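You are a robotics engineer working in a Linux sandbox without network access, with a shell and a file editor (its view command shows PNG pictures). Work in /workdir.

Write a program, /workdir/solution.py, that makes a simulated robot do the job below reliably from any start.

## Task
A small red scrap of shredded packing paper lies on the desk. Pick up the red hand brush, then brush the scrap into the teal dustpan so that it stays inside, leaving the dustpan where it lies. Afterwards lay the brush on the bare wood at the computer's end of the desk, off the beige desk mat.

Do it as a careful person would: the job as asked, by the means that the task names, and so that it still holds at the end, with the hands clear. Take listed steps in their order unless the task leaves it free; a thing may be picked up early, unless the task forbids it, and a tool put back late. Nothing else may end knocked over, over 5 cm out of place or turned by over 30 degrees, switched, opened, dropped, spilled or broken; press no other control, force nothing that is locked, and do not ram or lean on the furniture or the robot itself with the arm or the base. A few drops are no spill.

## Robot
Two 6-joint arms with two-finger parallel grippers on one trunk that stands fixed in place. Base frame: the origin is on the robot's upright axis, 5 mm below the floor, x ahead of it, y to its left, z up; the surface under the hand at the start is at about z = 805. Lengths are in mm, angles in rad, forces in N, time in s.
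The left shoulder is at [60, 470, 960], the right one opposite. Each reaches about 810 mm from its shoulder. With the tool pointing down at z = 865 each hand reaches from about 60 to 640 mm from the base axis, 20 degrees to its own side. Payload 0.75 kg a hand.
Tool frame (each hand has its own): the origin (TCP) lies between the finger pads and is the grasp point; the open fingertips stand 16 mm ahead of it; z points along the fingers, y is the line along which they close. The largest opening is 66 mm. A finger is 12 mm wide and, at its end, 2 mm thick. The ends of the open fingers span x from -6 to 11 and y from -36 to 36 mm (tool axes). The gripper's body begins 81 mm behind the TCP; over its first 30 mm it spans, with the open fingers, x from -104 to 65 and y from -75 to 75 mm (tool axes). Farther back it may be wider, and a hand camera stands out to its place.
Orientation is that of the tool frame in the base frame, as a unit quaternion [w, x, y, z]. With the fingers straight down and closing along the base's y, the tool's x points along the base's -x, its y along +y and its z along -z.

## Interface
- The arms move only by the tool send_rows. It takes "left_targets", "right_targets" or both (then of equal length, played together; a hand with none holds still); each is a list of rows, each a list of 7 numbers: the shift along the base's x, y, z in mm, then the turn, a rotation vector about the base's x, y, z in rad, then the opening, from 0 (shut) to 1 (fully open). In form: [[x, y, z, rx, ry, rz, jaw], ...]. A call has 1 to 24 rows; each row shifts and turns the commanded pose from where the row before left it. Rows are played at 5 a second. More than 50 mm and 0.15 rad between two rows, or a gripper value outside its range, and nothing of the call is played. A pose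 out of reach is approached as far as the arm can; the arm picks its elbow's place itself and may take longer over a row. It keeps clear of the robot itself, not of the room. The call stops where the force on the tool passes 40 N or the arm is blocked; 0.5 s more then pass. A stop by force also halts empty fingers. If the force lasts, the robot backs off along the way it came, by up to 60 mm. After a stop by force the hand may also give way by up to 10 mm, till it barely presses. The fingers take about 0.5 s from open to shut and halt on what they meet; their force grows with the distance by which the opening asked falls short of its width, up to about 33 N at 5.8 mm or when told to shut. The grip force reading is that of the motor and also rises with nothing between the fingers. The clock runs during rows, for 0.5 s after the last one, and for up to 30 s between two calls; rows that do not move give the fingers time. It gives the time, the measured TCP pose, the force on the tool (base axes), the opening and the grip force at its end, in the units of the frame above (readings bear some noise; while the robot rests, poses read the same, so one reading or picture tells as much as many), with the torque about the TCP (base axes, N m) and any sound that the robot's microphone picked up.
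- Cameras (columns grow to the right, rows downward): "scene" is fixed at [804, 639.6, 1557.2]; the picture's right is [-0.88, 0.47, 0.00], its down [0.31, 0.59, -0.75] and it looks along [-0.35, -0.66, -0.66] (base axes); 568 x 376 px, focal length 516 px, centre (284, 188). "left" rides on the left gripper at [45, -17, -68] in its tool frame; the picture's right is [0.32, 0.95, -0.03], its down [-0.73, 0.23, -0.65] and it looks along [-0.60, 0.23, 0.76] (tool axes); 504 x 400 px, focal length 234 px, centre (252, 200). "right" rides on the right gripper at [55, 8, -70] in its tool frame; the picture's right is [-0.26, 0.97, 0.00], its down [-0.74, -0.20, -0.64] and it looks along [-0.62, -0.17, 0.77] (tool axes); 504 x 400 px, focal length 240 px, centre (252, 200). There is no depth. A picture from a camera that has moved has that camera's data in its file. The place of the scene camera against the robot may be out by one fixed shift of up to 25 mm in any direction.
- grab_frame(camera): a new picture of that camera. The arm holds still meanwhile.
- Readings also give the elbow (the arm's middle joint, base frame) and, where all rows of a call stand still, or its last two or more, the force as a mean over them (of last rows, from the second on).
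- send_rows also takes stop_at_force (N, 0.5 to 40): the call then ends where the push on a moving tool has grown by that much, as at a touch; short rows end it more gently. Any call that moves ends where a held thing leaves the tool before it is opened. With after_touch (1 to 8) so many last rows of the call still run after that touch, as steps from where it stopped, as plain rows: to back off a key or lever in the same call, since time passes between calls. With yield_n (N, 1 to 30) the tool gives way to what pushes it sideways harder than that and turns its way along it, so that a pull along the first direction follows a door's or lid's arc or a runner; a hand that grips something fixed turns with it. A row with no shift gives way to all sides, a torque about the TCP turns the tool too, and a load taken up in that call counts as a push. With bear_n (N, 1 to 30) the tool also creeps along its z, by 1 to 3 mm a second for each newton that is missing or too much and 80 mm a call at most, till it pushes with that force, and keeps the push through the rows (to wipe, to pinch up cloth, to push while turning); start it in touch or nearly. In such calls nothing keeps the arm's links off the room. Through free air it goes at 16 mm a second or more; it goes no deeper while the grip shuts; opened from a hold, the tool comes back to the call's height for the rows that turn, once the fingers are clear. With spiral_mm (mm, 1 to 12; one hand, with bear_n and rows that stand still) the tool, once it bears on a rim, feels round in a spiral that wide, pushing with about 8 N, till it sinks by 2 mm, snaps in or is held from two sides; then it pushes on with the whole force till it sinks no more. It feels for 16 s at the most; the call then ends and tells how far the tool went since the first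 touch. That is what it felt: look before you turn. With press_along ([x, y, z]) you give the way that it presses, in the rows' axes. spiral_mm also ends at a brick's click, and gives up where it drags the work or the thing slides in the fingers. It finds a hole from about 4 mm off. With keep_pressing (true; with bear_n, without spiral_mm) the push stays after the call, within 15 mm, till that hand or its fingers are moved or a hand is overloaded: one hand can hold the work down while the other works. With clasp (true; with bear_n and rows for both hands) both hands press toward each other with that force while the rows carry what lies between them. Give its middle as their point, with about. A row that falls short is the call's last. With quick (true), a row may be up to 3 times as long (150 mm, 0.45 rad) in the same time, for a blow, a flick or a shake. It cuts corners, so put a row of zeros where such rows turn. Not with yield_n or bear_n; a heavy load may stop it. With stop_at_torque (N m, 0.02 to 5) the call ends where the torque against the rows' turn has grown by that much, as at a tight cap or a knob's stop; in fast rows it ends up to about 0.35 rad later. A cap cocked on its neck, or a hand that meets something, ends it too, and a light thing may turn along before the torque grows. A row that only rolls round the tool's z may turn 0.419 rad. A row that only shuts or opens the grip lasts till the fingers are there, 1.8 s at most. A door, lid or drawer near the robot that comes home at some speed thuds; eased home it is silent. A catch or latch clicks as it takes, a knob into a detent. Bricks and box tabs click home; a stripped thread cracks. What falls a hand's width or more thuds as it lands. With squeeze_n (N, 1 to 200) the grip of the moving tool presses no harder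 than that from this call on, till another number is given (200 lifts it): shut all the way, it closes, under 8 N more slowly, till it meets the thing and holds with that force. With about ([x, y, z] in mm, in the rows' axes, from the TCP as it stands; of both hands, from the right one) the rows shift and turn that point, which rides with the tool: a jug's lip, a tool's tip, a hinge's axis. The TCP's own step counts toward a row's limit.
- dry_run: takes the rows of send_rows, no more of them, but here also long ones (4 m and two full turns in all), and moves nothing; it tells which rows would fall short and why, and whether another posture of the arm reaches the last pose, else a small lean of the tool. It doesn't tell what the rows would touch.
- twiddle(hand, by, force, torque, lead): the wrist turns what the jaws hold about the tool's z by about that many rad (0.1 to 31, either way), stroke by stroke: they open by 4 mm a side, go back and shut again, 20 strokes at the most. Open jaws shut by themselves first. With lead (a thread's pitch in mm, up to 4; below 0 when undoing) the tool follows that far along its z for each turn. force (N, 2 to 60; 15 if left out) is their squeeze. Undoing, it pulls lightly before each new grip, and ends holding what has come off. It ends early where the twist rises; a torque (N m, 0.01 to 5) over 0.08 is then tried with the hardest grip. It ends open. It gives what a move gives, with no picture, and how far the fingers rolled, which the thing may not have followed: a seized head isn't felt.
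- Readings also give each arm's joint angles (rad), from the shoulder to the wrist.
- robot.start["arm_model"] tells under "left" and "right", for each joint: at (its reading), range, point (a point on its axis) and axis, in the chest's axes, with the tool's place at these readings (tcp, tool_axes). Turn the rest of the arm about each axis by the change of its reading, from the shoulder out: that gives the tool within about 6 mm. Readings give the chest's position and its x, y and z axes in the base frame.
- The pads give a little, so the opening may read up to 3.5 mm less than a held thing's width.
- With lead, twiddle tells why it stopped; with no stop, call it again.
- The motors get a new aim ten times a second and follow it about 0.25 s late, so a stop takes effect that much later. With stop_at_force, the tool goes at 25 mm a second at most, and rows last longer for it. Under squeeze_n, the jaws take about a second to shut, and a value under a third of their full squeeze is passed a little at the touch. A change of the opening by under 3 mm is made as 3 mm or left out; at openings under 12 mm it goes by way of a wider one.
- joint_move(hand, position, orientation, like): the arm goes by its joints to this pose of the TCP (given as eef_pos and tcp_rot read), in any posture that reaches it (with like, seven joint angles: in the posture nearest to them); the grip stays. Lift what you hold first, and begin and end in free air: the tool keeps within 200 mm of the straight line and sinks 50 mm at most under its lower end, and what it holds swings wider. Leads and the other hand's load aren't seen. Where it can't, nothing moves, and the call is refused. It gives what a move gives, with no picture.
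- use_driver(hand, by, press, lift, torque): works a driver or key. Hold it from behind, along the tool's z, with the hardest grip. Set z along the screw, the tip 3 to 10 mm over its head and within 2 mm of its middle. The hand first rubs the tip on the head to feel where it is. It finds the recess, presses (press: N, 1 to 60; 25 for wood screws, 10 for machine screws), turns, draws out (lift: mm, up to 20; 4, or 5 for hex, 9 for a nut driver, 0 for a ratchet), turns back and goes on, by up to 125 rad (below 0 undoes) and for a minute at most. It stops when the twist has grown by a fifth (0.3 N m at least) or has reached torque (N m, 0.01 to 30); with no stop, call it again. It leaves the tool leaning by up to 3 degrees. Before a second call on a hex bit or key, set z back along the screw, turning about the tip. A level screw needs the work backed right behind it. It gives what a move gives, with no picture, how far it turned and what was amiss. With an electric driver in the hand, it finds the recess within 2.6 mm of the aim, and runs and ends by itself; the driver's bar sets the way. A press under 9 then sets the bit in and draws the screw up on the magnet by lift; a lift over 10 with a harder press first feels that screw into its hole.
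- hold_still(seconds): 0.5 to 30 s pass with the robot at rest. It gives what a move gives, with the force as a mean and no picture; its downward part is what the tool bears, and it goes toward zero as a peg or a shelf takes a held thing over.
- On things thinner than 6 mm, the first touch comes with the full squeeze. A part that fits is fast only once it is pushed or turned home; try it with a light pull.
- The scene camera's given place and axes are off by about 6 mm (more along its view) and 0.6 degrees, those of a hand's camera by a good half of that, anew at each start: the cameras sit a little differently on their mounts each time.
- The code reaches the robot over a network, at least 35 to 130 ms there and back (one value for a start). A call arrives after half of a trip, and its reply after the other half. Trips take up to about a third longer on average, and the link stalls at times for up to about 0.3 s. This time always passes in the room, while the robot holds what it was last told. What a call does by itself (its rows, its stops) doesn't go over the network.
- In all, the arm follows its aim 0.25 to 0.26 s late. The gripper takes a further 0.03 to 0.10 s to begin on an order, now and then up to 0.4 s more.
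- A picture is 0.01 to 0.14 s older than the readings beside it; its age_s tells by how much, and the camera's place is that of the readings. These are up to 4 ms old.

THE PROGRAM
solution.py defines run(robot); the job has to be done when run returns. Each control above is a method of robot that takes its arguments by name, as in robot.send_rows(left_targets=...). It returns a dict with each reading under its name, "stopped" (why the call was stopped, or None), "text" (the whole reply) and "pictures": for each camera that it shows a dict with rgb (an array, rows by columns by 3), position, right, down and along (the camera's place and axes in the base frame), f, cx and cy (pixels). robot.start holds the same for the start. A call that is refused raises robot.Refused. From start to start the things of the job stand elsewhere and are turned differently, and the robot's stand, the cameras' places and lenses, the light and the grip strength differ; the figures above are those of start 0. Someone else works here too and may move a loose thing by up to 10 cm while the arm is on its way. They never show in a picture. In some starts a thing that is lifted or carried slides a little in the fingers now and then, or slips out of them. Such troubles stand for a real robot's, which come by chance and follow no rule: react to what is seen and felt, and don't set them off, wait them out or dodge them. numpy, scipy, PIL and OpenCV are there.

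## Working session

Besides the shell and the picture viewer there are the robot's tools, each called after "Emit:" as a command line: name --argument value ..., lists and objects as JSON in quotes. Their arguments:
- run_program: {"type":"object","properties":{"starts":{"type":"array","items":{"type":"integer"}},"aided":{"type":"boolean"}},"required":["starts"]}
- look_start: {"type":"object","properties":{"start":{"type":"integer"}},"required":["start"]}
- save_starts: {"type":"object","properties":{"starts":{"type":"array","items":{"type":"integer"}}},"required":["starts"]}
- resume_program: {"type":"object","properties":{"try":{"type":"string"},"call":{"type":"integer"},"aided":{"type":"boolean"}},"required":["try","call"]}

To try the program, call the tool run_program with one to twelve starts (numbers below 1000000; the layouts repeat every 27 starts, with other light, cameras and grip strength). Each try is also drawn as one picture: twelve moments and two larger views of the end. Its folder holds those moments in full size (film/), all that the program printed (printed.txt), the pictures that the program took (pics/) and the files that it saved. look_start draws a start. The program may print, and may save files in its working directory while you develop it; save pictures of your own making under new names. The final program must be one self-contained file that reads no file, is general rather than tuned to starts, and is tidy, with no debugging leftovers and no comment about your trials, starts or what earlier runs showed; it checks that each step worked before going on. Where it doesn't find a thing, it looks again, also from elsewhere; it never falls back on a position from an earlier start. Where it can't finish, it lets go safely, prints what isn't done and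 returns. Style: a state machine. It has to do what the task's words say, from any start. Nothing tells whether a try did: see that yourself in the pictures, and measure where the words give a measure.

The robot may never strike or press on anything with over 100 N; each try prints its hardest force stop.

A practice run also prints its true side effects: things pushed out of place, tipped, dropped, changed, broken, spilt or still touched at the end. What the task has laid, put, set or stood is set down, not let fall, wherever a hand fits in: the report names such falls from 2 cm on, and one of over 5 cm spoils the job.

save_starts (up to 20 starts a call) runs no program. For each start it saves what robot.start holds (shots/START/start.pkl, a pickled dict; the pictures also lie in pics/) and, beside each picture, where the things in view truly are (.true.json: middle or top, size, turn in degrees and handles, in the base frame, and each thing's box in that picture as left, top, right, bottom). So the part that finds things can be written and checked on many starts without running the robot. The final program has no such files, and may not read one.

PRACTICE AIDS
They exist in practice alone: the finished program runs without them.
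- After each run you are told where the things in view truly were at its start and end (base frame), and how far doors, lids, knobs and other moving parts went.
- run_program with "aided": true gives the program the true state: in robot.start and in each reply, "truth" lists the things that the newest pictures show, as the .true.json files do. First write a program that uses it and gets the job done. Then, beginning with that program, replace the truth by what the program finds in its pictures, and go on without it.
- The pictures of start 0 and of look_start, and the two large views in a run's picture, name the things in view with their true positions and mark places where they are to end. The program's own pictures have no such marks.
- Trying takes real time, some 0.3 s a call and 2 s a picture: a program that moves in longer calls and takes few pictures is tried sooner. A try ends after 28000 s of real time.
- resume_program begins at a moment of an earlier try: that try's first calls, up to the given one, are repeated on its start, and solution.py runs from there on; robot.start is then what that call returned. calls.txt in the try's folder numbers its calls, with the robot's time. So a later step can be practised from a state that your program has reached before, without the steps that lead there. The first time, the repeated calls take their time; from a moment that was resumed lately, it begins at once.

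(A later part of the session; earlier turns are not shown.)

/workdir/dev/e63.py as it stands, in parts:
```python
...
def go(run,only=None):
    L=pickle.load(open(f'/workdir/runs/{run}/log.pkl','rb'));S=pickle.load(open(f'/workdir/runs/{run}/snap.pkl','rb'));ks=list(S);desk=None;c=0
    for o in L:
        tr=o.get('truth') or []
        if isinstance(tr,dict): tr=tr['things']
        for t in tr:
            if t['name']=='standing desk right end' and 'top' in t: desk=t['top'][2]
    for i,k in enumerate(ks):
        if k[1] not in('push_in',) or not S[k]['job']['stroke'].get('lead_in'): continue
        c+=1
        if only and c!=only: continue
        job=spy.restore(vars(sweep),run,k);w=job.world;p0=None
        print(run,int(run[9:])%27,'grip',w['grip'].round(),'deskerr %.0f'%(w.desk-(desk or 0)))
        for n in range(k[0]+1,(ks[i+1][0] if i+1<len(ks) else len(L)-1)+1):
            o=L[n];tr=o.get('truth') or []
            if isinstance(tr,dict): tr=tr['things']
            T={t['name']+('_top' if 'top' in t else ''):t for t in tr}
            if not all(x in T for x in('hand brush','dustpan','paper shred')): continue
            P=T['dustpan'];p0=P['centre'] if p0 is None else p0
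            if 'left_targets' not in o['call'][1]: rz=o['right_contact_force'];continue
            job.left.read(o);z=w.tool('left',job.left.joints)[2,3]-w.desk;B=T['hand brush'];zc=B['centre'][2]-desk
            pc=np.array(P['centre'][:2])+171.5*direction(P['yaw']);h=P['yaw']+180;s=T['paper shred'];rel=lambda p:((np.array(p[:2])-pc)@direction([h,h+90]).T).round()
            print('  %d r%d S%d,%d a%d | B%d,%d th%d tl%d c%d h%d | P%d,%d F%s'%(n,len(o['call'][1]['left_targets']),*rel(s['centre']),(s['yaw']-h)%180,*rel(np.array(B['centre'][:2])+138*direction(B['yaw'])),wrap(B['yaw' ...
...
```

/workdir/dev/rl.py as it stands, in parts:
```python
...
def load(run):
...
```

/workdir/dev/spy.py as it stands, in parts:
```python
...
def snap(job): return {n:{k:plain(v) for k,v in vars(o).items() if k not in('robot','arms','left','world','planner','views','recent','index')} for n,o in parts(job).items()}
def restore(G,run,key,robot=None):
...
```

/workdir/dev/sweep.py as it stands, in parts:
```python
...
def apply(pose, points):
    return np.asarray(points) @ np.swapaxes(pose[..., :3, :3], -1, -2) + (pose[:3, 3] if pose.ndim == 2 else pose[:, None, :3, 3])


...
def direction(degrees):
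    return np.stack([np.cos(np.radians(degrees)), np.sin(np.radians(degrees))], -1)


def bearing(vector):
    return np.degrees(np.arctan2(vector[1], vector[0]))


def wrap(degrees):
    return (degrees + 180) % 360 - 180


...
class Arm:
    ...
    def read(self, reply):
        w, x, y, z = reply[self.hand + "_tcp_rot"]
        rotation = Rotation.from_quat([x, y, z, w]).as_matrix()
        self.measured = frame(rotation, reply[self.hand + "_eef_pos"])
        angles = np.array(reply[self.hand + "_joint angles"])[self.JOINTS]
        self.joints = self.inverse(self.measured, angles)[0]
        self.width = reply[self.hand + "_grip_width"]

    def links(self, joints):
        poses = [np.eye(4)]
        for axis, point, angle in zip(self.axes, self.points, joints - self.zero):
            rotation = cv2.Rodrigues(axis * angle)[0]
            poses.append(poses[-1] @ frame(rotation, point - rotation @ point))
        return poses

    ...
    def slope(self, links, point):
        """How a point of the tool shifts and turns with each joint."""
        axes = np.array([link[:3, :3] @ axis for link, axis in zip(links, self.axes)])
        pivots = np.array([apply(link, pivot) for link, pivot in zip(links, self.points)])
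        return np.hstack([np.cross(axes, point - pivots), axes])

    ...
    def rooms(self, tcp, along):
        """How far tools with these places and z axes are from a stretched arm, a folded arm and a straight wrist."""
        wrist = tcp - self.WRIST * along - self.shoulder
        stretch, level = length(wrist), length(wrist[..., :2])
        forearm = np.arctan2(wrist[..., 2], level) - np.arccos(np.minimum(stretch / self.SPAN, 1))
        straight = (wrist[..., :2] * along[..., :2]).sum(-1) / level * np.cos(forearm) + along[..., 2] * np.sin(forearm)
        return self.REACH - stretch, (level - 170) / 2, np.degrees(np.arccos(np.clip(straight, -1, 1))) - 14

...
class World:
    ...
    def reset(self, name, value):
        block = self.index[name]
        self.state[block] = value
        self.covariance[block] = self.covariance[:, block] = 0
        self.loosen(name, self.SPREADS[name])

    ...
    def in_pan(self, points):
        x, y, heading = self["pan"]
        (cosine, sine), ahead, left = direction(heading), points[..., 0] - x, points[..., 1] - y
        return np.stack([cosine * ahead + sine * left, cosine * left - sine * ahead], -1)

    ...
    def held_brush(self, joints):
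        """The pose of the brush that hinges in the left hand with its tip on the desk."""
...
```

```bash
cd /workdir/dev && for r in 488 489 499 502 505 510 511 516 538; do python e63.py 068.$r:1 | awk 'NR==1{print} {a[NR]=$0} END{for(i=NR-2;i<=NR;i++) if(i>1) print a[i]}' | sed 's/ | P.*//'; done; for r in 542 543 553 556 564 565; do python e63.py 069.$r:1 | awk 'NR==1{print} {a[NR]=$0} END{for(i=NR-2;i<=NR;i++) if(i>1) print a[i]}' | sed 's/ | P.*//'; done
```

```text
068_start488 2 grip [-256.    0.   66.] deskerr -3
  76 r2 S-6,-82 a72 | B-18,-65 th36 tl22 c41 h74
  77 r2 S5,-62 a84 | B-10,-44 th26 tl22 c41 h72
  78 r10 S64,-27 a158 | B109,38 th34 tl20 c63 h116
068_start489 3 grip [-255.   -0.   67.] deskerr 3
  61 r2 S-12,-88 a135 | B-14,-72 th36 tl22 c42 h76
  62 r2 S2,-53 a119 | B-8,-53 th27 tl22 c42 h71
  63 r15 S77,5 a4 | B96,23 th38 tl22 c69 h120
068_start499 13 grip [-253.   -1.   70.] deskerr -4
  62 r2 S-5,-92 a77 | B-14,-66 th36 tl22 c41 h77
  63 r3 S17,-51 a10 | B-2,-41 th25 tl23 c45 h76
  64 r14 S66,-38 a33 | B102,31 th37 tl22 c63 h113
068_start502 16 grip [-255.    0.   67.] deskerr -3
  56 r2 S-7,-93 a64 | B-20,-67 th37 tl22 c41 h77
  57 r2 S3,-63 a109 | B-9,-49 th27 tl22 c40 h70
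  58 r10 S55,-34 a106 | B106,38 th35 tl20 c65 h112
068_start505 19 grip [-259.    0.   63.] deskerr 3
068_start510 24 grip [-253.    0.   64.] deskerr -0
  68 r2 S-6,-89 a69 | B-20,-68 th37 tl21 c40 h72
  69 r2 S-2,-69 a86 | B-13,-48 th27 tl21 c39 h68
  70 r10 S62,-29 a155 | B101,33 th35 tl19 c65 h111
068_start511 25 grip [-253.   -0.   59.] deskerr -4
  77 r2 S-15,-93 a127 | B-23,-72 th39 tl16 c41 h67
  78 r2 S-7,-60 a118 | B-9,-51 th28 tl16 c40 h61
  79 r10 S26,-27 a121 | B103,35 th37 tl17 c65 h104
068_start516 3 grip [-257.   -1.   64.] deskerr 3
  60 r2 S-3,-80 a90 | B-13,-71 th35 tl22 c41 h73
  61 r2 S-3,-60 a90 | B-10,-52 th26 tl23 c41 h70
  62 r13 S91,13 a34 | B98,20 th37 tl23 c67 h117
068_start538 25 grip [-256.   -0.   63.] deskerr -0
  72 r4 S-2,-106 a88 | B-22,-95 th59 tl21 c44 h77
  73 r3 S-2,-100 a90 | B-16,-82 th45 tl22 c42 h75
  74 r2 S-3,-86 a87 | B-15,-64 th36 tl21 c40 h72
069_start542 2 grip [-255.    0.   69.] deskerr -2
  63 r2 S-10,-85 a67 | B-19,-69 th37 tl22 c43 h80
  64 r2 S-6,-75 a72 | B-15,-53 th28 tl22 c42 h76
  65 r7 S46,-35 a107 | B46,-9 th28 tl21 c54 h95
069_start543 3 grip [-255.    0.   64.] deskerr -2
  60 r2 S-2,-90 a90 | B-15,-70 th36 tl22 c41 h74
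  61 r2 S9,-62 a141 | B-6,-49 th26 tl23 c40 h67
  62 r11 S35,-48 a128 | B34,-18 th32 tl22 c53 h99
069_start553 13 grip [-259.    1.   67.] deskerr -1
  60 r2 S-10,-88 a71 | B-19,-68 th37 tl22 c41 h76
  61 r2 S8,-52 a114 | B5,-43 th24 tl22 c43 h65
  62 r10 S-2,-61 a106 | B35,-16 th32 tl23 c55 h104
069_start556 16 grip [-258.   -0.   70.] deskerr 1
  58 r2 S-13,-91 a65 | B-25,-69 th38 tl22 c45 h81
  59 r2 S-7,-74 a68 | B-18,-51 th28 tl22 c43 h75
  60 r6 S53,-25 a110 | B43,-6 th28 tl21 c57 h93
069_start564 24 grip [-253.   -0.   67.] deskerr 1
  60 r2 S-5,-91 a73 | B-16,-68 th37 tl21 c41 h76
  61 r2 S-2,-71 a90 | B-10,-50 th28 tl21 c40 h72
  62 r7 S1,-50 a137 | B45,-7 th29 tl21 c54 h94
069_start565 25 grip [-256.   -0.   67.] deskerr 1
  66 r2 S-3,-89 a90 | B-13,-66 th36 tl22 c41 h75
  67 r2 S14,-59 a152 | B-3,-46 th26 tl22 c42 h71
  68 r5 S58,-34 a118 | B49,-6 th28 tl21 c57 h95
```

```bash
cd /workdir/runs && for r in 070_start597:6[3-9] 070_start607:'\(6[6-9]\|7[0-2]\)' 070_start596:6[3-9] 070_start644:'\(5[8-9]\|6[0-3]\)' 070_start610:'\(5[7-9]\|6[0-2]\)'; do echo ${r%%:*}; grep "drag ${r#*:} " ${r%%:*}/spy.txt | sed 's/^ *drag//'; done; grep -A12 "drag 68 " 070_start597/spy.txt | cut -c1-150
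```

```text
070_start597
 63 to -29 -121 -18 3 22 err 1 2 0 1 0
 64 to -27 -105 -38 3 22 err -1 5 1 2 0
 65 to -25 -89 -52 3 22 err -2 6 1 1 0
 66 to -25 -73 -60 3 22 err -2 4 0 1 0
 67 to -25 -57 -68 3 22 err 0 -4 -1 -1 0
 68 to 36 -30 -68 7 20 err -7 10 1 2 0
070_start607
 66 to -43 -121 -23 3 22 err 0 3 0 1 0
 67 to -37 -105 -43 3 22 err 0 3 0 1 0
 68 to -32 -89 -57 3 22 err 3 4 1 0 0
 69 to -26 -73 -66 3 22 err -1 4 1 0 0
 70 to -25 -57 -74 3 22 err 2 -8 -1 -1 0
 71 to 36 -30 -73 7 20 err -7 12 1 2 0
070_start596
 63 to -26 -121 -14 3 22 err 0 2 1 0 0
 64 to -25 -105 -34 3 22 err 0 4 1 0 0
 65 to -25 -89 -48 3 22 err 0 6 1 1 0
 66 to -25 -73 -57 3 22 err -1 6 1 0 0
 67 to -25 -57 -65 3 22 err -1 3 0 0 0
 68 to 36 -30 -64 7 20 err -3 0 0 0 0
070_start644
 58 to -30 -121 -35 3 22 err 2 9 1 0 0
 59 to -28 -105 -55 3 22 err 1 6 1 0 0
 60 to -25 -89 -69 3 22 err -2 3 0 0 0
 61 to -25 -73 -77 3 26 err 1 -6 -1 -2 0
 62 to -25 -57 -84 3 30 err 1 -5 0 -2 0
 63 to 36 -30 -84 7 20 err 1 4 0 0 0
070_start610
 57 to -38 -121 -14 3 22 err 2 2 0 -1 1
 58 to -33 -105 -33 3 22 err 0 1 0 0 0
 59 to -28 -89 -48 3 22 err 0 -1 0 -1 0
 60 to -25 -73 -56 3 22 err -2 4 0 0 0
 61 to -25 -57 -64 3 22 err -1 -4 0 -1 0
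 62 to 36 -30 -64 7 20 err -2 3 0 1 0
    drag 68 to 36 -30 -68 7 20 err -7 10 1 2 0
WITHDRAW @69 t126
    pic 71 r bp br(170 0.92 2.9) pa(170 0.79 2.4)
    drag 73 to 13 -42 -29 28 0 err 8 -3 0 -3 0
FIND_SCRAP @73 t138
    pic 74 r bp br(94 0.90 2.1) pa(126 0.72 8.7) found-pa(119 0.88 1.0)
    pic 76 r bp br(138 0.90 1.4) pa(146 0.77 6.8) found-pa(139 0.97 1.3)
    pic 78 r b br(161 0.91 2.0) pa(36 0.36 6.4)
    pic 80 r bp br(91 0.95 0.4) pa(238 0.91 4.8) found-pa(232 0.98 0.6)
    pic 81 l bp br(112 0.77 3.8) pa(54 0.90 2.3)
   -> S?  TRUE S[-18 -70 a108 t173] dpan[-13 -18 0] berr[-1 0 z-2 y-1.0] gap 53/56 grip[-261 0 66] w21.8
APPROACH @81 t146
    plan 4.8 0.6s | phi193/193 h-23 p30-30 r2 ->[115 -66] +0
```

```bash
cd /workdir/dev && python e63.py 070.597:2 070.597:3 070.597:4 070.644:2 070.644:3 070.617:2 070.613:2 070.613:3 069.564:2| sed 's/ F.*//'
```

```text
070_start597 3 grip [-258.   -0.   66.] deskerr 3
  115 r1 S-14,-70 a111 | B-15,-79 th43 tl21 c43 h75 | P0,0
  116 r2 S-11,-61 a107 | B-11,-63 th34 tl21 c44 h75 | P0,0
  118 r6 S-13,-59 a106 | B32,-31 th32 tl23 c55 h105 | P0,0
070_start597 3 grip [-257.   -0.   68.] deskerr 4
  145 r4 S-2,-69 a90 | B-9,-146 th46 tl22 c39 h70 | P0,0
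  146 r1 S-2,-69 a90 | B-9,-147 th46 tl22 c39 h70 | P0,0
  147 r1 S-2,-69 a90 | B-15,-137 th47 tl22 c41 h75 | P0,0
  148 r1 S-2,-69 a90 | B-11,-104 th46 tl22 c40 h70 | P0,0
  149 r1 S-2,-69 a90 | B-12,-93 th46 tl21 c41 h73 | P0,0
  150 r1 S-2,-69 a90 | B-16,-82 th47 tl22 c42 h74 | P0,0
  151 r2 S-2,-69 a90 | B-16,-68 th38 tl21 c44 h76 | P0,0
  152 r2 S-2,-69 a90 | B-9,-50 th30 tl21 c46 h74 | P0,0
  153 r2 S-2,-69 a90 | B-12,-40 th24 tl22 c44 h76 | P0,0
  154 r5 S-2,-70 a90 | B26,-31 th33 tl24 c56 h109 | P0,0
070_start644 23 grip [-256.   -0.   63.] deskerr 2
  110 r1 S-2,-36 a93 | B-1,-144 th28 tl21 c43 h73 | P-1,-1
  111 r1 S-2,-36 a93 | B-2,-145 th28 tl22 c44 h75 | P-1,-1
  112 r1 S-2,-36 a93 | B-9,-137 th29 tl22 c43 h75 | P-1,-1
  113 r1 S-2,-36 a93 | B-6,-108 th28 tl22 c43 h75 | P-1,-1
  114 r2 S-2,-36 a92 | B-5,-88 th28 tl21 c40 h67 | P-1,-1
  115 r1 S-2,-36 a92 | B-6,-71 th28 tl21 c38 h64 | P-1,-1
  116 r2 S-2,-36 a92 | B-13,-59 th30 tl26 c38 h68 | P-1,-1
  117 r1 S-2,-36 a92 | B-14,-44 th31 tl30 c36 h65 | P-1,-1
  118 r1 S-2,-36 a92 | B-11,-26 th30 tl31 c38 h67 | P-1,-1
  119 r1 S-2,-36 a92 | B-14,-13 th31 tl31 c38 h67 | P-1,-1
  120 r4 S-3,-35 a95 | B40,15 th33 tl22 c53 h95 | P-1,-1
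070_start644 23 grip [-256.    0.   64.] deskerr 1
  146 r1 S-9,-53 a99 | B-8,-143 th37 tl21 c40 h70 | P-1,-1
  147 r1 S-9,-53 a99 | B-8,-143 th37 tl21 c40 h70 | P-1,-1
  148 r1 S-9,-53 a99 | B-10,-129 th37 tl21 c40 h70 | P-1,-1
  149 r1 S-9,-53 a99 | B-6,-103 th37 tl21 c39 h67 | P-1,-1
  150 r1 S-9,-53 a99 | B-13,-91 th38 tl22 c43 h74 | P-1,-1
  151 r1 S-9,-53 a99 | B-15,-76 th38 tl22 c42 h74 | P-1,-1
  152 r1 S-9,-53 a99 | B-14,-59 th34 tl26 c42 h72 | P-1,-1
  153 r2 S-7,-34 a117 | B-4,-37 th28 tl29 c41 h67 | P-1,-1
  154 r1 S-7,-29 a116 | B-4,-21 th28 tl30 c40 h68 | P-1,-1
  155 r4 S-7,-27 a116 | B39,-7 th32 tl22 c55 h98 | P-1,-1
070_start617 23 grip [-256.   -0.   70.] deskerr -1
  109 r1 S-4,-25 a93 | B-5,-142 th29 tl22 c43 h82 | P-1,-1
  110 r1 S-4,-25 a93 | B-8,-146 th30 tl22 c44 h83 | P-1,-1
  111 r1 S-4,-25 a93 | B-11,-138 th30 tl23 c42 h82 | P-1,-1
  112 r1 S-4,-25 a93 | B-12,-110 th30 tl22 c40 h80 | P-1,-1
  113 r2 S-4,-25 a93 | B-6,-90 th29 tl22 c39 h74 | P-1,-1
  114 r1 S-4,-25 a93 | B-9,-73 th30 tl21 c40 h77 | P-1,-1
  115 r1 S-4,-25 a93 | B-16,-61 th31 tl26 c38 h74 | P-1,-1
  116 r1 S-4,-25 a93 | B-17,-47 th32 tl31 c36 h73 | P-1,-1
  117 r1 S-4,-25 a93 | B-20,-37 th33 tl31 c37 h73 | P-1,-1
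  118 r1 S-4,-25 a93 | B-15,-15 th32 tl31 c37 h72 | P-1,-1
  119 r1 S5,-5 a97 | B-3,13 th29 tl31 c39 h69 | P-2,-2
  120 r5 S34,17 a126 | B40,30 th33 tl21 c51 h101 | P-2,-2
070_start613 19 grip [-257.   -0.   69.] deskerr 3
  87 r6 S-13,-19 a25 | B-27,-155 th19 tl22 c42 h76 | P-2,-1
  88 r1 S-13,-19 a25 | B-25,-156 th19 tl22 c41 h76 | P-2,-1
  89 r1 S-13,-19 a25 | B-28,-146 th19 tl22 c41 h76 | P-2,-1
  90 r1 S-13,-19 a25 | B-25,-117 th18 tl21 c40 h73 | P-2,-1
  91 r1 S-13,-19 a25 | B-22,-102 th18 tl21 c40 h73 | P-2,-1
  92 r1 S-13,-19 a25 | B-28,-86 th19 tl21 c41 h75 | P-2,-1
  93 r1 S-13,-19 a25 | B-24,-69 th18 tl21 c41 h75 | P-2,-1
  94 r1 S-13,-19 a25 | B-26,-56 th19 tl21 c41 h76 | P-2,-1
  95 r1 S-13,-19 a25 | B-28,-40 th19 tl22 c42 h77 | P-2,-1
  96 r1 S-13,-19 a25 | B-25,-22 th18 tl21 c42 h76 | P-2,-1
  97 r1 S-13,-19 a25 | B-24,-8 th18 tl21 c42 h77 | P-2,-1
  98 r1 S-12,-13 a0 | B-27,9 th19 tl21 c42 h76 | P-2,-1
  99 r7 S-12,-13 a0 | B50,40 th28 tl20 c55 h95 | P-2,-1
070_start613 19 grip [-257.   -0.   69.] deskerr 3
  119 r5 S-13,-17 a1 | B-31,-157 th22 tl22 c44 h79 | P-1,0
  120 r1 S-13,-17 a1 | B-30,-157 th22 tl23 c43 h79 | P-1,0
  121 r1 S-13,-16 a1 | B-33,-148 th23 tl22 c41 h77 | P-1,-1
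  122 r1 S-13,-16 a1 | B-25,-116 th21 tl22 c40 h73 | P-1,-1
  123 r1 S-13,-16 a1 | B-26,-101 th21 tl21 c40 h74 | P-1,-1
  124 r1 S-13,-16 a1 | B-29,-83 th21 tl22 c41 h74 | P-1,-1
  125 r1 S-12,-16 a1 | B-29,-65 th22 tl22 c41 h75 | P-2,-1
  126 r1 S-12,-16 a1 | B-30,-50 th22 tl21 c41 h75 | P-2,-1
  127 r1 S-12,-16 a1 | B-27,-30 th21 tl21 c39 h70 | P-2,-1
  128 r1 S-12,-16 a1 | B-34,-18 th22 tl22 c43 h80 | P-2,-1
  129 r1 S-12,-16 a1 | B-34,-1 th22 tl22 c42 h79 | P-2,-1
  130 r2 S-12,-11 a172 | B-29,22 th21 tl21 c40 h69 | P-2,-1
  131 r5 S53,23 a98 | B45,51 th29 tl21 c57 h98 | P-2,-1
069_start564 24 grip [-254.   -1.   67.] deskerr 0
  96 r4 S-2,-115 a0 | B-21,-144 th76 tl21 c39 h68 | P-3,-3
  97 r1 S-2,-115 a0 | B-22,-143 th76 tl21 c40 h70 | P-3,-3
  98 r2 S-2,-113 a171 | B-24,-107 th77 tl21 c41 h71 | P-3,-3
  99 r4 S-2,-113 a169 | B-24,-96 th59 tl21 c42 h77 | P-3,-3
  100 r2 S-1,-112 a166 | B-25,-89 th46 tl22 c44 h81 | P-3,-3
  101 r2 S-1,-107 a147 | B-20,-73 th37 tl21 c39 h73 | P-3,-3
  102 r2 S4,-99 a120 | B-14,-54 th28 tl22 c39 h71 | P-3,-3
  103 r8 S63,-61 a104 | B47,-10 th28 tl20 c55 h94 | P-3,-3
```

```bash
cd /workdir/dev && cat > e64.py <<'EOF'
"corner strokes: read error against aim per joint, and unobserved error"
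import sys,pickle,glob,numpy as np,sweep,spy
from sweep import *
def go(run,only=None):
    L=pickle.load(open(f'/workdir/runs/{run}/log.pkl','rb'));S=pickle.load(open(f'/workdir/runs/{run}/snap.pkl','rb'));ks=list(S);desk=None;c=0
    for i,k in enumerate(ks):
        if k[1] not in('push_in',) or not S[k]['job']['stroke'].get('lead_in'): continue
        c+=1
        if only and c!=only: continue
        job=spy.restore(vars(sweep),run,k);w=job.world;print(run);prev=job.left.joints;cmd=job.left.command;cj=prev
        for n in range(k[0]+1,(ks[i+1][0] if i+1<len(ks) else len(L)-1)+1):
            o=L[n];tr=o.get('truth') or []
            if isinstance(tr,dict): tr=tr['things']
            T={t['name']+('_top' if 'top' in t else ''):t for t in tr}
            if not all(x in T for x in('hand brush','dustpan','paper shred')) or 'left_targets' not in o['call'][1]: continue
            P=T['dustpan'];job.left.read(o);B=T['hand brush'];E=w.held_brush(job.left.joints)
            pc=np.array(P['centre'][:2])+171.5*direction(P['yaw']);h=P['yaw']+180;rel=lambda p:((np.array(p[:2])-pc)@direction([h,h+90]).T)
            tb=rel(np.array(B['centre'][:2])+138*direction(B['yaw']));eb=w.in_pan(apply(E,[0,0,39]))
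            j=job.left.joints
            print('  %d B%d,%d est%d,%d tip%d,%d dyaw%.1f reach%d dq%s'%(n,*tb.round(),*eb.round(),*w.in_pan(E[:3,3]).round(),wrap(B['yaw']-h-bearing(E[:,0])+w['pan'][2]),job.left.REACH-job.left.rooms(job.left.measured[:3,3],job.left.measured[:3,2])[0],((j-prev)*1000).round().astype(int)));prev=j
for r in sys.argv[1:]:
    r,*n=r.split(':');go(r.replace('.','_start'),int(n[0]) if n else None)
EOF
python e64.py 070.596 070.597:1 070.607 070.610 070.644:1 070.644:2
```

```text
070_start596
  60 B-24,-182 est-28,-184 tip-27,-199 dyaw0.3 reach542 dq[ 171  194 -258 -424  320  154]
  61 B-24,-182 est-28,-184 tip-27,-199 dyaw0.2 reach543 dq[ 2  4 -6 -6  6  0]
  62 B-28,-129 est-28,-129 tip-27,-143 dyaw0.7 reach547 dq[  96   74  -27 -282  -87  216]
  63 B-24,-114 est-25,-109 tip-27,-124 dyaw2.2 reach538 dq[ -83 -100   61  266  -51 -340]
  64 B-20,-99 est-22,-95 tip-28,-108 dyaw1.9 reach513 dq[-183 -132  170  231 -141 -536]
  65 B-18,-85 est-20,-82 tip-29,-93 dyaw1.1 reach514 dq[-127   -7   -8  120  -64 -415]
  66 B-17,-70 est-18,-67 tip-29,-77 dyaw1.3 reach521 dq[ -63   27  -45   81  -51 -243]
  67 B-14,-54 est-15,-52 tip-27,-60 dyaw0.9 reach535 dq[ -70   53  -92  141  -25 -297]
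  68 B49,-21 est48,-23 tip38,-33 dyaw0.8 reach514 dq[ 123 -121  139  -51   57  155]
070_start597
  60 B-32,-189 est-29,-185 tip-28,-200 dyaw-0.8 reach554 dq[ 165  162  -68 -688  165  306]
  61 B-34,-190 est-31,-185 tip-30,-200 dyaw-0.1 reach556 dq[ -2   2 -15   2   0 -11]
  62 B-36,-139 est-32,-135 tip-30,-150 dyaw-0.2 reach579 dq[  57  158 -224 -149   26   49]
  63 B-34,-118 est-30,-108 tip-31,-123 dyaw1.4 reach548 dq[ -70 -202  282  106 -227 -114]
  64 B-25,-106 est-23,-96 tip-29,-110 dyaw1.4 reach550 dq[-183 -107  -11  679   -6 -883]
  65 B-20,-92 est-20,-83 tip-28,-95 dyaw0.7 reach545 dq[-139  -24   36  252 -130 -489]
  66 B-19,-76 est-16,-66 tip-27,-77 dyaw1.4 reach558 dq[ -70   54  -99  204    3 -341]
  67 B-2,-49 est-9,-48 tip-22,-56 dyaw-1.6 reach559 dq[-110   53  -13  520 -132 -642]
  68 B36,-36 est39,-30 tip30,-41 dyaw1.0 reach550 dq[ 145 -132   75 -387  156  481]
070_start607
  63 B-45,-169 est-46,-170 tip-45,-185 dyaw0.4 reach568 dq[ 109  189 -166 -498  237   77]
  64 B-46,-168 est-46,-170 tip-45,-185 dyaw0.2 reach569 dq[  1   5 -11  -5   3  -8]
  65 B-39,-144 est-40,-145 tip-38,-160 dyaw-0.1 reach586 dq[  35   90 -189   74   49 -105]
  66 B-42,-116 est-43,-109 tip-43,-124 dyaw2.2 reach565 dq[ -63 -166  227  104 -218 -117]
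  67 B-32,-95 est-33,-94 tip-39,-108 dyaw0.9 reach547 dq[-176 -168  156  564 -171 -753]
  68 B-27,-81 est-28,-78 tip-37,-90 dyaw1.1 reach563 dq[-121   43 -139  381   76 -605]
  69 B-17,-67 est-19,-66 tip-29,-76 dyaw0.6 reach567 dq[ -70   18  -33  204  -37 -330]
  70 B1,-37 est-6,-45 tip-19,-52 dyaw-0.9 reach555 dq[ -140    28   107  1031  -227 -1157]
  71 B32,-33 est37,-30 tip28,-42 dyaw2.7 reach557 dq[ 181 -121  -21 -913  241 1014]
070_start610
  54 B-43,-177 est-44,-180 tip-43,-195 dyaw0.2 reach573 dq[ 126  250 -220 -546  256   29]
  55 B-44,-176 est-44,-180 tip-43,-195 dyaw-0.2 reach575 dq[  1   6 -17  -5   5 -10]
  56 B-32,-163 est-31,-168 tip-28,-182 dyaw-0.2 reach585 dq[  27   41 -122   39   43  -59]
  57 B-38,-105 est-38,-107 tip-40,-122 dyaw0.8 reach556 dq[ -35 -117  291 -158 -249  121]
  58 B-27,-95 est-27,-92 tip-34,-105 dyaw1.5 reach543 dq[-179 -226  106  747 -118 -833]
  59 B-16,-81 est-18,-77 tip-28,-88 dyaw0.9 reach538 dq[-120  -36   37  212  -55 -429]
  60 B-16,-69 est-16,-66 tip-27,-76 dyaw0.9 reach543 dq[ -74    4  -36  129  -34 -283]
  61 B-6,-48 est-8,-48 tip-21,-55 dyaw0.2 reach537 dq[ -82    1   41  181 -183 -329]
  62 B49,-19 est44,-22 tip34,-33 dyaw-0.7 reach542 dq[135 -46 -35 -82 197 190]
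070_start644
  55 B-29,-183 est-30,-184 tip-30,-199 dyaw1.4 reach549 dq[ 172   86  -70 -614  113  337]
  56 B-36,-174 est-36,-174 tip-37,-189 dyaw1.8 reach542 dq[   1    2   55 -120  -83  108]
  57 B-37,-130 est-35,-131 tip-34,-145 dyaw1.9 reach546 dq[  83   51  -34 -288  -21  279]
  58 B-33,-118 est-33,-115 tip-34,-130 dyaw2.8 reach554 dq[ -90  -54  -59  525   17 -623]
  59 B-27,-100 est-26,-97 tip-32,-110 dyaw2.9 reach552 dq[-184  -46   13  438  -61 -736]
  60 B-18,-82 est-17,-81 tip-26,-93 dyaw2.6 reach562 dq[-135   47  -86  358  -21 -590]
  61 B-1,-51 est-6,-59 tip-20,-69 dyaw0.4 reach555 dq[ -85   28   68  538 -187 -694]
  62 B5,-34 est-4,-45 tip-21,-54 dyaw-0.4 reach567 dq[ -65  103 -112  435   89 -525]
  63 B44,-13 est42,-21 tip32,-31 dyaw1.3 reach553 dq[  81 -169  128 -343   79  481]
070_start644
  110 B-1,-144 est-9,-152 tip-21,-161 dyaw-1.4 reach585 dq[ -1   6 -28  -8  12  18]
  111 B-2,-145 est-11,-153 tip-23,-163 dyaw-1.6 reach585 dq[ 0 -1 -1  5 -2 -6]
  112 B-9,-137 est-16,-144 tip-28,-154 dyaw-1.2 reach586 dq[ 21   1  -3 -14 -27  22]
  113 B-6,-108 est-13,-115 tip-25,-125 dyaw-1.5 reach586 dq[ 44   0   1 -12 -23  33]
  114 B-5,-88 est-12,-96 tip-24,-104 dyaw-0.9 reach586 dq[  -3   48   -1  208   13 -158]
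  115 B-6,-71 est-12,-79 tip-25,-87 dyaw-0.9 reach585 dq[ 23  10   6  53 -19 -33]
  116 B-13,-59 est-15,-62 tip-29,-72 dyaw0.0 reach576 dq[  79  -96  111 -206 -168  120]
  117 B-14,-44 est-14,-46 tip-30,-57 dyaw0.7 reach568 dq[  41  -30   78   38 -102  -77]
  118 B-11,-26 est-14,-30 tip-30,-42 dyaw-0.2 reach569 dq[ 28   3 -12 -25 -21  26]
  119 B-14,-13 est-15,-15 tip-31,-27 dyaw0.5 reach571 dq[ 28  11 -21 -33 -20  49]
  120 B40,15 est44,14 tip36,3 dyaw1.7 reach552 dq[  83 -187  172 -313   93  459]
```

```bash
cd /workdir && sed -n '/^class World/,/def map_desk/p' src/30_world.py
```

```text
class World:
    """A Kalman filter over the errors of arms and cameras and the places of things."""

    SPREADS = {
        "left": [0.02, 0.012, 0.012, 0.04, 0.04, 0.03], "left camera": [3.5] * 3 + [0.006] * 3,
        "right": [0.02, 0.012, 0.012, 0.04, 0.04, 0.03], "right camera": [3.5] * 3 + [0.006] * 3,
        "shake": [0.7] * 3 + [0.002] * 3,       # of a single picture
        "desk": [12],                           # height
        "pan": [30, 30, 10],                    # x, y, heading
        "brush": [30, 30, 10, 1.5],             # x, y, heading, height over the desk
        "grip": [4, 1, 3],                      # the TCP in the brush's frame
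        "rise": [3],                            # of the held brush's tip over the desk
    }
    WOOD_WIDTH = 435    # from the mat to the end of the desk
    WOOD_DEPTH = 509    # from the desk's front edge to the leg of the shelf
    OVERHANG = 35       # of the shelf

    def __init__(self, arms):
        self.arms = arms
        ends = np.cumsum([len(spread) for spread in self.SPREADS.values()])
        self.index = {name: slice(end - len(spread), end) for (name, spread), end in zip(self.SPREADS.items(), ends)}
        self.state, self.covariance = np.zeros(ends[-1]), np.zeros((ends[-1], ends[-1]))
        for name in self.SPREADS:
            self.reset(name, 0)
        self.reset("desk", 802)
        self.known = set()
        self.held = False
        self.front = self.mat = self.back = self.end = self.box = self.flank = None

    def __getitem__(self, name):
        return self.state[self.index[name]]

    def reset(self, name, value):
        block = self.index[name]
        self.state[block] = value
        self.covariance[block] = self.covariance[:, block] = 0
        self.loosen(name, self.SPREADS[name])

    def loosen(self, name, spread):
        self.covariance[self.index[name], self.index[name]] += np.diag(np.square(spread))

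    @property
    def desk(self):
        return self["desk"][0]

    def tool(self, hand, joints):
        return self.arms[hand].forward(joints + self[hand])

    def camera(self, view):
        tool = self.tool(view.hand, view.joints[view.hand])
        return tool @ view.mount @ nudge(self[view.hand + " camera"] + self["shake"])

    def in_pan(self, points):
        x, y, heading = self["pan"]
        (cosine, sine), ahead, left = direction(heading), points[..., 0] - x, points[..., 1] - y
        return np.stack([cosine * ahead + sine * left, cosine * left - sine * ahead], -1)

    def from_pan(self, local):
        x, y, heading = self["pan"]
        return np.asarray(local) @ direction([heading, heading + 90]) + [x, y]

    def lip(self):
        return self.from_pan([[0, -122], [0, 122]])

    def wood_room(self, points):
        return np.min([edge.room(points) for edge in (self.front, self.mat, self.back, self.end)], 0)

    @property
    def faces_away(self):
        """Whether the dustpan opens toward the back of the desk."""
        return abs(wrap(self["pan"][2])) > 135

    def box_room(self, points, yielding=False):
        """How far points are from the box at the back and the shelf's leg. On the box's other side the wood goes on.

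        The box is light. Where the brush rubs along it, it yields a few mm, as far as the wall behind it allows.
        """
        before, beside, back = self.box.room(points) - 3, self.flank.room(points), self.back.room(points)
        before = np.maximum(before, back + 12) if yielding else before
        room = np.where(np.minimum(before, beside) > 0, np.hypot(before, beside), np.maximum(before, beside))
        return np.min([room, back + 70, np.maximum(back, self.mat.room(points) - 90)], 0)

    def floor(self, points):
        return np.maximum(pan_floor(self.in_pan(points)), 3.0 * (self.mat.room(points) < 0))

    def plate_room(self, points):
        """How far points, given with their heights over the desk, are from the plate that carries the arms."""
        return np.maximum(points[..., 0] - 180, points[..., 2] + self.desk - 836)

    def held_brush(self, joints):
        """The pose of the brush that hinges in the left hand with its tip on the desk."""
        tool = self.tool("left", joints)
        axes, lever = tool[:3, :3] @ DOWN, self["grip"]
        up = axes[2]
        cosine, sine = up[0] * lever[0] + up[2] * lever[2], up[0] * lever[2] - up[2] * lever[0]
        height = tool[2, 3] - self.desk - self["rise"][0] - up[1] * lever[1]
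        swing = np.arctan2(sine, cosine) - np.arccos(np.clip(height / np.hypot(sine, cosine), -1, 1))
        rotation = axes @ attitude(0, np.degrees(swing))
        return frame(rotation, tool[:3, 3] - rotation @ lever)

    def rest_brush(self, joints):
        """Expect the held brush to rest on its tip, or on its heel if the handle is pressed down."""
        self.reset("rise", self.floor(self.held_brush(joints)[:2, 3]))
        heel = apply(self.held_brush(joints), [-150, 0, -1.5])
        sunk = self.desk + self.floor(heel) - heel[2]
        if sunk > -2:
            self["rise"][0] += 2.5 * max(sunk, 0)
            self.loosen("rise", [6])

    def pose(self, thing, view=None):
        if thing == "brush" and self.held:
            return self.held_brush(view.joints["left"] if view else self.arms["left"].joints)
        x, y, heading, *height = self[thing]
        return frame(attitude(heading), [x, y, self.desk + sum(height)])

    def relative(self, thing, view):
        return np.linalg.inv(self.camera(view)) @ self.pose(thing, view)

    def measure(self, thing, view):
        """Fit a thing near its expected place. Gives the fit and the estimate that would follow."""
        pose = self.relative(thing, view)
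        back = np.linalg.inv(pose)
        slope = np.zeros((6, len(self.state)))
        for k in range(len(self.state)):
            self.state[k] += 1e-4
            slope[:, k] = difference(back @ self.relative(thing, view), np.eye(4)) / 1e-4
            self.state[k] -= 1e-4
        wobble = [0.5, 0.5, 0.5, 0.02, 0.006, 0.004] if thing == "brush" else [0.5] * 3 + [0.002] * 3
        spread = slope @ self.covariance @ slope.T + np.diag(np.square(wobble))
        fit = view.fit(SHAPES[thing], pose, spread)
        gain = self.covariance @ slope.T @ np.linalg.inv(spread)
        learnt = spread - np.linalg.inv(np.linalg.inv(spread) + fit.information)
        return fit, (self.state + gain @ fit.step, self.covariance - gain @ learnt @ gain.T)

    def guesses(self, thing, view):
        """Places on the desk at which a thing would best cover the patches of its colour."""
        shape, camera = SHAPES[thing], self.camera(view)
        mask, back = view.masks[shape[0][0]], np.linalg.inv(camera)
        worth = np.where(mask, 1.0, np.where(view.masks["dark"], -0.05, -0.7)).astype(np.float32)
        middle = np.vstack([part[1] for part in shape[:2]]).mean(0) * [0.6 if thing == "pan" else 0.8, 0, 0.8]
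        _, _, stats, centres = cv2.connectedComponentsWithStats(mask.astype(np.uint8))
        places = view.on_plane(camera, centres, self.desk + middle[2])
        patches = [k for k in np.argsort(-stats[:, 4]) if k and stats[k, 4] > 200 and 200 < length(places[k]) < 850]
        ranked = []
        for k in patches[:2]:
            for heading in range(-180, 180, 15):
                rotation, tries = attitude(heading), []
                for shift in [(x, y, 0) for x in (-70, -35, 0, 35, 70) for y in ((-50, 0, 50) if thing == "pan" else (0,))]:
                    x, y = places[k] - (rotation @ (middle + shift))[:2]
                    cover = view.silhouette(shape, back @ frame(rotation, [x, y, self.desk]))
                    tries.append((float(np.vdot(worth, cover)), x, y, heading))
                ranked.append(max(tries))
        return [guess[1:] for guess in sorted(ranked, reverse=True)[:6] if guess[0] > 0]

    def search(self, thing, view):
        """Look for a thing all over a picture. Gives the best sure fit, if any, and its estimate."""
        before, block, found = (self.state, self.covariance), self.index[thing], []
        last, guesses = self[thing][:3], self.guesses(thing, view)
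        if guesses and thing in self.known:
            guesses += [last + [*70 * direction(way), 0] for way in range(0, 360, 60)] + [last]
        for guess in guesses:
            self.state, self.covariance = before[0].copy(), before[1].copy()
            self.reset(thing, guess if thing == "pan" else [*guess, 1.5])
            self[thing][:3] = self.measure(thing, view)[1][0][block][:3]
            fit, after = self.measure(thing, view)
            move = after[0][block][:3] - last
            near = thing in self.known and length(move[:2]) < 130 and abs(wrap(move[2])) < 35
            pinned = fit.hits >= 55 and np.diag(after[1])[block].max() < 5 ** 2
            if fit.good and fit.agreement > 0.85 and (fit.coverage > 0.4 or near and pinned):
                found.append((fit, after))
        self.state, self.covariance = before
        return max(found, key=lambda entry: entry[0].hits, default=(None, None))

    def regain_grip(self, view):
        """Look for the held brush as if it had slid in the fingers. Gives the sure fit, if any, and its estimate."""
        before = self.covariance.copy()
        self.loosen("grip", [10, 1, 5])
        fit, after = self.measure("brush", view)
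        self.covariance = before
        return (fit, after) if fit.good and fit.agreement > 0.85 and fit.hits > 80 else (None, None)

    def learn(self, view):
        """Take in a picture, and note in it what it shows."""
        self.reset("shake", 0)
        for hand in self.arms:
            self.loosen(hand, [0.0005] * 6)
        if self.held:
            self.rest_brush(view.joints["left"])
            self.loosen("grip", [0.7, 0.1, 0.4])
        for thing in ("brush", "pan"):
            if thing == "pan" and "brush" in self.known:
                view.hide(SHAPES["brush"] + TUFTS, self.relative("brush", view), ("teal", "dark"))
            fit, after = self.measure(thing, view) if thing in self.known else (None, None)
            good = fit is not None and fit.good
            if not (good and fit.agreement > 0.9 and fit.surprise < 4.5):
                rival, elsewhere = self.regain_grip(view) if thing == "brush" and self.held else self.search(thing, view)
                if rival and (not good or rival.hits > 1.1 * fit.hits or rival.surprise < fit.surprise - 3):
                    good, after = True, elsewhere
            if good:
                self.state, self.covariance = after
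                view.things.add(thing)
        self.known |= view.things
        if self.box:
            view.specks = self.specks(view)

    def wood_seen(self, view, places):
        """How much like bare wood places of the desk look in a picture, and which of them it shows."""
        back = np.linalg.inv(self.camera(view))
        hidden = np.any([*view.masks.values(), view.silhouette(SHAPES["pan"], self.relative("pan", view)),
                         view.silhouette(TUFTS, self.relative("brush", view))], 0)
        hidden = ndimage.binary_opening(hidden, np.ones((4, 4)))

        def at(image, points):
            spots = apply(back, np.concatenate([points, np.full(points.shape[:-1] + (1,), self.desk)], -1))
            return view.sample(image, view.project(spots)) * (spots[..., 2] > 50)

        ring = self.from_pan(direction(np.arange(0, 360, 2.0)) * [[[150]], [[170]], [[190]]] + [105, 0])
        warmth, hue = view.red + view.yellow, view.red - view.yellow
        usable = (at(~hidden, ring) > 0.99) & (at(warmth, ring) > 0.2)
        if usable.sum() < 20:
            return np.zeros((3, *places.shape[:-1]))
        wood = np.clip((warmth / np.median(at(warmth, ring)[usable]) - 0.55) / 0.25, 0, 1)
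        wood *= np.clip(2 - np.abs(hue - np.median(at(hue, ring)[usable])) / 0.07, 0, 1)
        return at(wood * ~hidden, places), at(~hidden, places), at(view.masks["dark"], places)

    def wood_map(self, views, middle, radius, dark_weight):
        """Dark patches may be a finger or may lie beyond the wood, so they have a weight of their own."""
        ticks = np.arange(-radius, radius + 1, 2.0)
        wood, shown, dark = np.sum([self.wood_seen(view, middle + np.stack(np.meshgrid(ticks, ticks), -1)) for view in views], 0)
        shown += dark_weight * dark
        return WoodMap(middle, np.where(shown > 0.1, np.minimum(1.5 * wood / np.maximum(shown, 0.1), 1), np.nan))

    def map_desk(self, views):
```

```bash
cd /workdir/dev && cat > e65.py <<'EOF'
"collect: left joints against true brush lateral/yaw"
import sys,pickle,glob,numpy as np,sweep,spy
from sweep import *
D=[]
for d in sorted(glob.glob('/workdir/runs/06[189]_start*')+glob.glob('/workdir/runs/070_start*')):
    run=d.split('/')[-1]
    try:
        L=pickle.load(open(d+'/log.pkl','rb'));S=pickle.load(open(d+'/snap.pkl','rb'))
        ks=[k for k in S if k[1]=='approach'];job=spy.restore(vars(sweep),run,ks[min(1,len(ks)-1)])
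    except Exception as e: print(run,e);continue
    w=job.world;a=job.left;prev=None;trend=np.zeros(6);R=[];off=w['left'].copy()
    for n,o in enumerate(L):
        if 'left_eef_pos' not in o: continue
        a.read(o);j=a.joints
        if prev is not None: trend=np.clip(trend+(j-prev)/0.01,-1,1)
        prev=j
        tr=o.get('truth') or []
        if isinstance(tr,dict): tr=tr['things']
        B=[t for t in tr if t['name']=='hand brush']
        if n<ks[0][0] or not B or 'left_targets' not in o['call'][1] or not 16<a.width<24 or o.get('stopped'): continue
        B=B[0];links=a.links(j+off);T=links[-1]@a.tool;c=np.array(B['centre']);y=T[:3,1]
        # lateral offset of the centre from the hinge plane
        r1=(c-T[:3,3])@y;J=a.slope(links,c);j1=J[:,:3]@y
        w.reset('rise',0);E=w.held_brush(j);x=E[:3,0];up=E[:3,2]
        xt=np.r_[direction(B['yaw'])*np.hypot(*x[:2]),x[2]];r2=xt@y;j2=J[:,3:]@np.cross(x,y)
        tau=a.slope(links,apply(T,[0,0,-100]))[:,2];tau2=a.slope(links,apply(T,[30,0,-100]))[:,2]-tau
        R.append(dict(n=n,r1=r1,j1=j1,r2=r2,j2=j2,tau=tau,tau2=tau2,trend=trend,j=j))
    if len(R)>25: D.append((run,R))
pickle.dump(D,open('lat.pkl','wb'));print(len(D),sum(len(R) for _,R in D))
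EOF
python e65.py; cat > e66.py <<'EOF'
import pickle,numpy as np
np.set_printoptions(precision=2,suppress=True,linewidth=160)
D=pickle.load(open('lat.pkl','rb'))
def fit(feat,name,per=False):
    X=[];Y=[];ids=[]
    for run,R in D:
        J=np.array([r['j1'] for r in R]+[250*r['j2'] for r in R]);y=np.array([r['r1'] for r in R]+[250*r['r2'] for r in R])
        F=np.array([feat(r) for r in R]*2);G=(J[:,None,:]*F).reshape(len(J),-1)
        A=np.c_[J*0.03,np.repeat(np.eye(2),len(R),0)*5]
        if per: A=np.c_[A,G*0.004]
        P=np.eye(len(y))-A@np.linalg.solve(A.T@A+2*np.eye(A.shape[1]),A.T)
        X.append(P@G);Y.append(P@y);ids+=[0]*len(R)+[1]*len(R)
    X=np.vstack(X);Y=np.hstack(Y);ids=np.array(ids)
    c=np.linalg.solve(X.T@X+1e3*np.eye(X.shape[1]),X.T@Y);e=Y-X@c
    print(name,'rms %.2f %.2f  99%% %.1f %.1f'%(e[ids==0].std(),e[ids==1].std(),*[np.percentile(abs(e[ids==k]),99) for k in(0,1)]));print(c.reshape(-1,6)*1000)
fit(lambda r:[0*r['tau']],'none')
fit(lambda r:[r['tau']/100],'compl')
fit(lambda r:[np.tanh(r['tau']/10)],'sign')
fit(lambda r:[r['trend']],'trend')
fit(lambda r:[r['tau']/100,np.tanh(r['tau']/10),r['trend'],r['tau2']/30],'all')
fit(lambda r:[r['tau']/100,np.tanh(r['tau']/4)],'c+s4')
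fit(lambda r:[r['tau']/100,np.tanh(r['tau']/20)],'c+s20')
fit(lambda r:[r['tau']/100,np.tanh(r['tau']/10)],'c+s per run',True)
EOF
python e66.py
```

```text
26 1104
none rms 1.25 3.27  99% 3.4 8.9
[[0. 0. 0. 0. 0. 0.]]
compl rms 1.22 3.21  99% 3.4 9.1
[[  0.    -1.02  -3.58 -25.85 -11.31   6.58]]
sign rms 1.27 3.22  99% 3.4 8.8
[[ 0.    2.25 -2.67 -5.62 -2.77 55.71]]
trend rms 1.22 3.20  99% 3.2 8.9
[[-0.16  2.43 -0.4  -3.28 -0.84 -2.04]]
all rms 1.13 2.99  99% 2.9 9.2
[[  0.    -2.27  -2.84 -34.71 -13.86   2.26]
 [  0.     1.25   1.79  -4.53  -0.2   22.59]
 [ -0.05   3.08  -0.1   -1.49  -0.15  -2.38]
 [  0.   -17.96  20.35 -13.57 -15.64  29.86]]
c+s4 rms 1.22 3.20  99% 3.4 9.1
[[  0.    -1.35  -3.53 -24.82  -8.02   5.32]
 [  0.     4.59  -4.02  -0.33  -1.38 133.  ]]
c+s20 rms 1.22 3.21  99% 3.4 9.1
[[  0.    -1.29  -3.45 -25.72  -6.12   6.53]
 [  0.     4.47  -3.95   0.05  -2.26  32.65]]
c+s per run rms 1.17 3.11  99% 3.6 8.6
[[  0.    -0.47  -3.4  -24.45  -7.81   4.5 ]
 [  0.    14.05 -15.26   1.46  -2.6   45.05]]
```

```bash
cd /workdir/dev && cat > e67.py <<'EOF'
import pickle,numpy as np
np.set_printoptions(precision=1,suppress=True,linewidth=160)
D=dict(pickle.load(open('lat.pkl','rb')))
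C=np.array([0,-1.02,-3.58,-25.85,-11.31,0])/1e5
for run,a,b in(('070_start597',62,68),('070_start644',57,63),('070_start607',66,71),('069_start553',58,62)):
    R=D[run];J=np.array([r['j1'] for r in R]+[250*r['j2'] for r in R]);y=np.array([r['r1'] for r in R]+[250*r['r2'] for r in R]);N=len(R)
    A=np.c_[J*0.03,np.repeat(np.eye(2),N,0)*5];K=np.linalg.solve(A.T@A+2*np.eye(8),A.T);e=y-A@K@y
    y2=y-(J*np.array([r['tau'] for r in R]*2))@C;e2=y2-A@K@y2
    print(run,(K@y)[:6]*30)
    for i,r in enumerate(R):
        if a<=r['n']<=b: print(r['n'],y[[i,i+N]],e[[i,i+N]],e2[[i,i+N]],np.degrees(r['j'][3:]).round(),r['tau'][3:5].round())
EOF
python e67.py
```

```text
070_start597 [ 11.2  13.3 -11.4 -12.2  -9.7   0.6]
62 [-9.4 -7.7] [-2.1 -2. ] [-1.3 -1. ] [-80.  58.  79.] [-80.  18.]
63 [-6.7 -1.5] [1.5 4.4] [1.6 4.7] [-74.  45.  72.] [-64.  10.]
64 [-4.1 -0.3] [0.8 4.2] [1.  3.9] [-35.  44.  21.] [-39. -34.]
65 [-2.2 -2.2] [0.9 2.1] [0.7 1.7] [-20.  37.  -7.] [-20. -51.]
66 [-0.6  1.2] [1.2 5.1] [1.2 5. ] [ -9.  37. -26.] [ -8. -58.]
67 [ -1.4 -10.2] [-0.4 -6.6] [-0.3 -5.9] [ 21.  29. -63.] [ 19. -60.]
68 [ 1.1 -0.5] [1.8 2.9] [2.  3.1] [ -1.  38. -35.] [  0. -58.]
070_start644 [ -2.7  10.7  -7.5 -12.4   4.8   5. ]
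57 [-2.2 -0.5] [-0.5 -0.5] [-0.1  0. ] [-75.  45.  68.] [-61.  11.]
58 [-1.3  3.1] [-0.5  3.2] [0.1 3.1] [-45.  46.  33.] [-47. -27.]
59 [-1.3  4.3] [-0.1  5.3] [0.4 4.8] [-20.  43. -10.] [-22. -50.]
60 [-2.1  3.9] [0.5 5.7] [0.9 5.5] [  0.  41. -43.] [  0. -60.]
61 [-4.1 -4.7] [ 0.9 -1.7] [ 1.1 -1.3] [ 31.  31. -83.] [ 24. -55.]
62 [-5.  -8.1] [ 1.5 -4.6] [ 1.1 -4.1] [  56.   36. -113.] [ 44. -26.]
63 [-3.   0.2] [1.2 3. ] [1.5 3.2] [ 37.  40. -86.] [ 36. -43.]
070_start607 [ 5.6  1.  -4.8 -7.6 -2.7  0. ]
66 [-2.2  3. ] [1.1 6.2] [1.4 6.5] [-76.  45.  71.] [-64.   8.]
67 [-2.8 -1.9] [-0.4  1.1] [-0.9  0.4] [-44.  35.  28.] [-36. -35.]
68 [-1.7 -0.8] [-0.5  2. ] [-0.5  1.7] [-22.  40.  -7.] [-21. -51.]
69 [-1.7 -2.4] [-0.9  0.4] [-0.8  0.5] [-10.  38. -26.] [ -8. -59.]
70 [-1.7 -7.6] [-0.7 -4.8] [-0.6 -3.7] [ 49.  25. -92.] [ 31. -35.]
71 [1.2 5.8] [1.7 8.3] [2.  8.7] [ -4.  38. -34.] [ -1. -59.]
069_start553 [  6.7   7.6   0.1 -18.8  -7.7  -7.8]
58 [-2.7 -1.1] [1.4 5.5] [1.  5.1] [-44.  35.  29.] [-37. -34.]
59 [-2.6 -4.6] [0.1 1.8] [-0.1  1.4] [-23.  38.  -6.] [-21. -51.]
60 [-1.8 -1.8] [0.9 4.6] [0.8 4.4] [-12.  37. -24.] [ -9. -59.]
61 [-1.2 -8.4] [ 2.  -2.1] [ 2.3 -1.3] [ 17.  29. -61.] [ 16. -61.]
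62 [0.3 1.3] [1.9 6.7] [2.2 6.9] [ -4.  39. -33.] [ -2. -60.]
```

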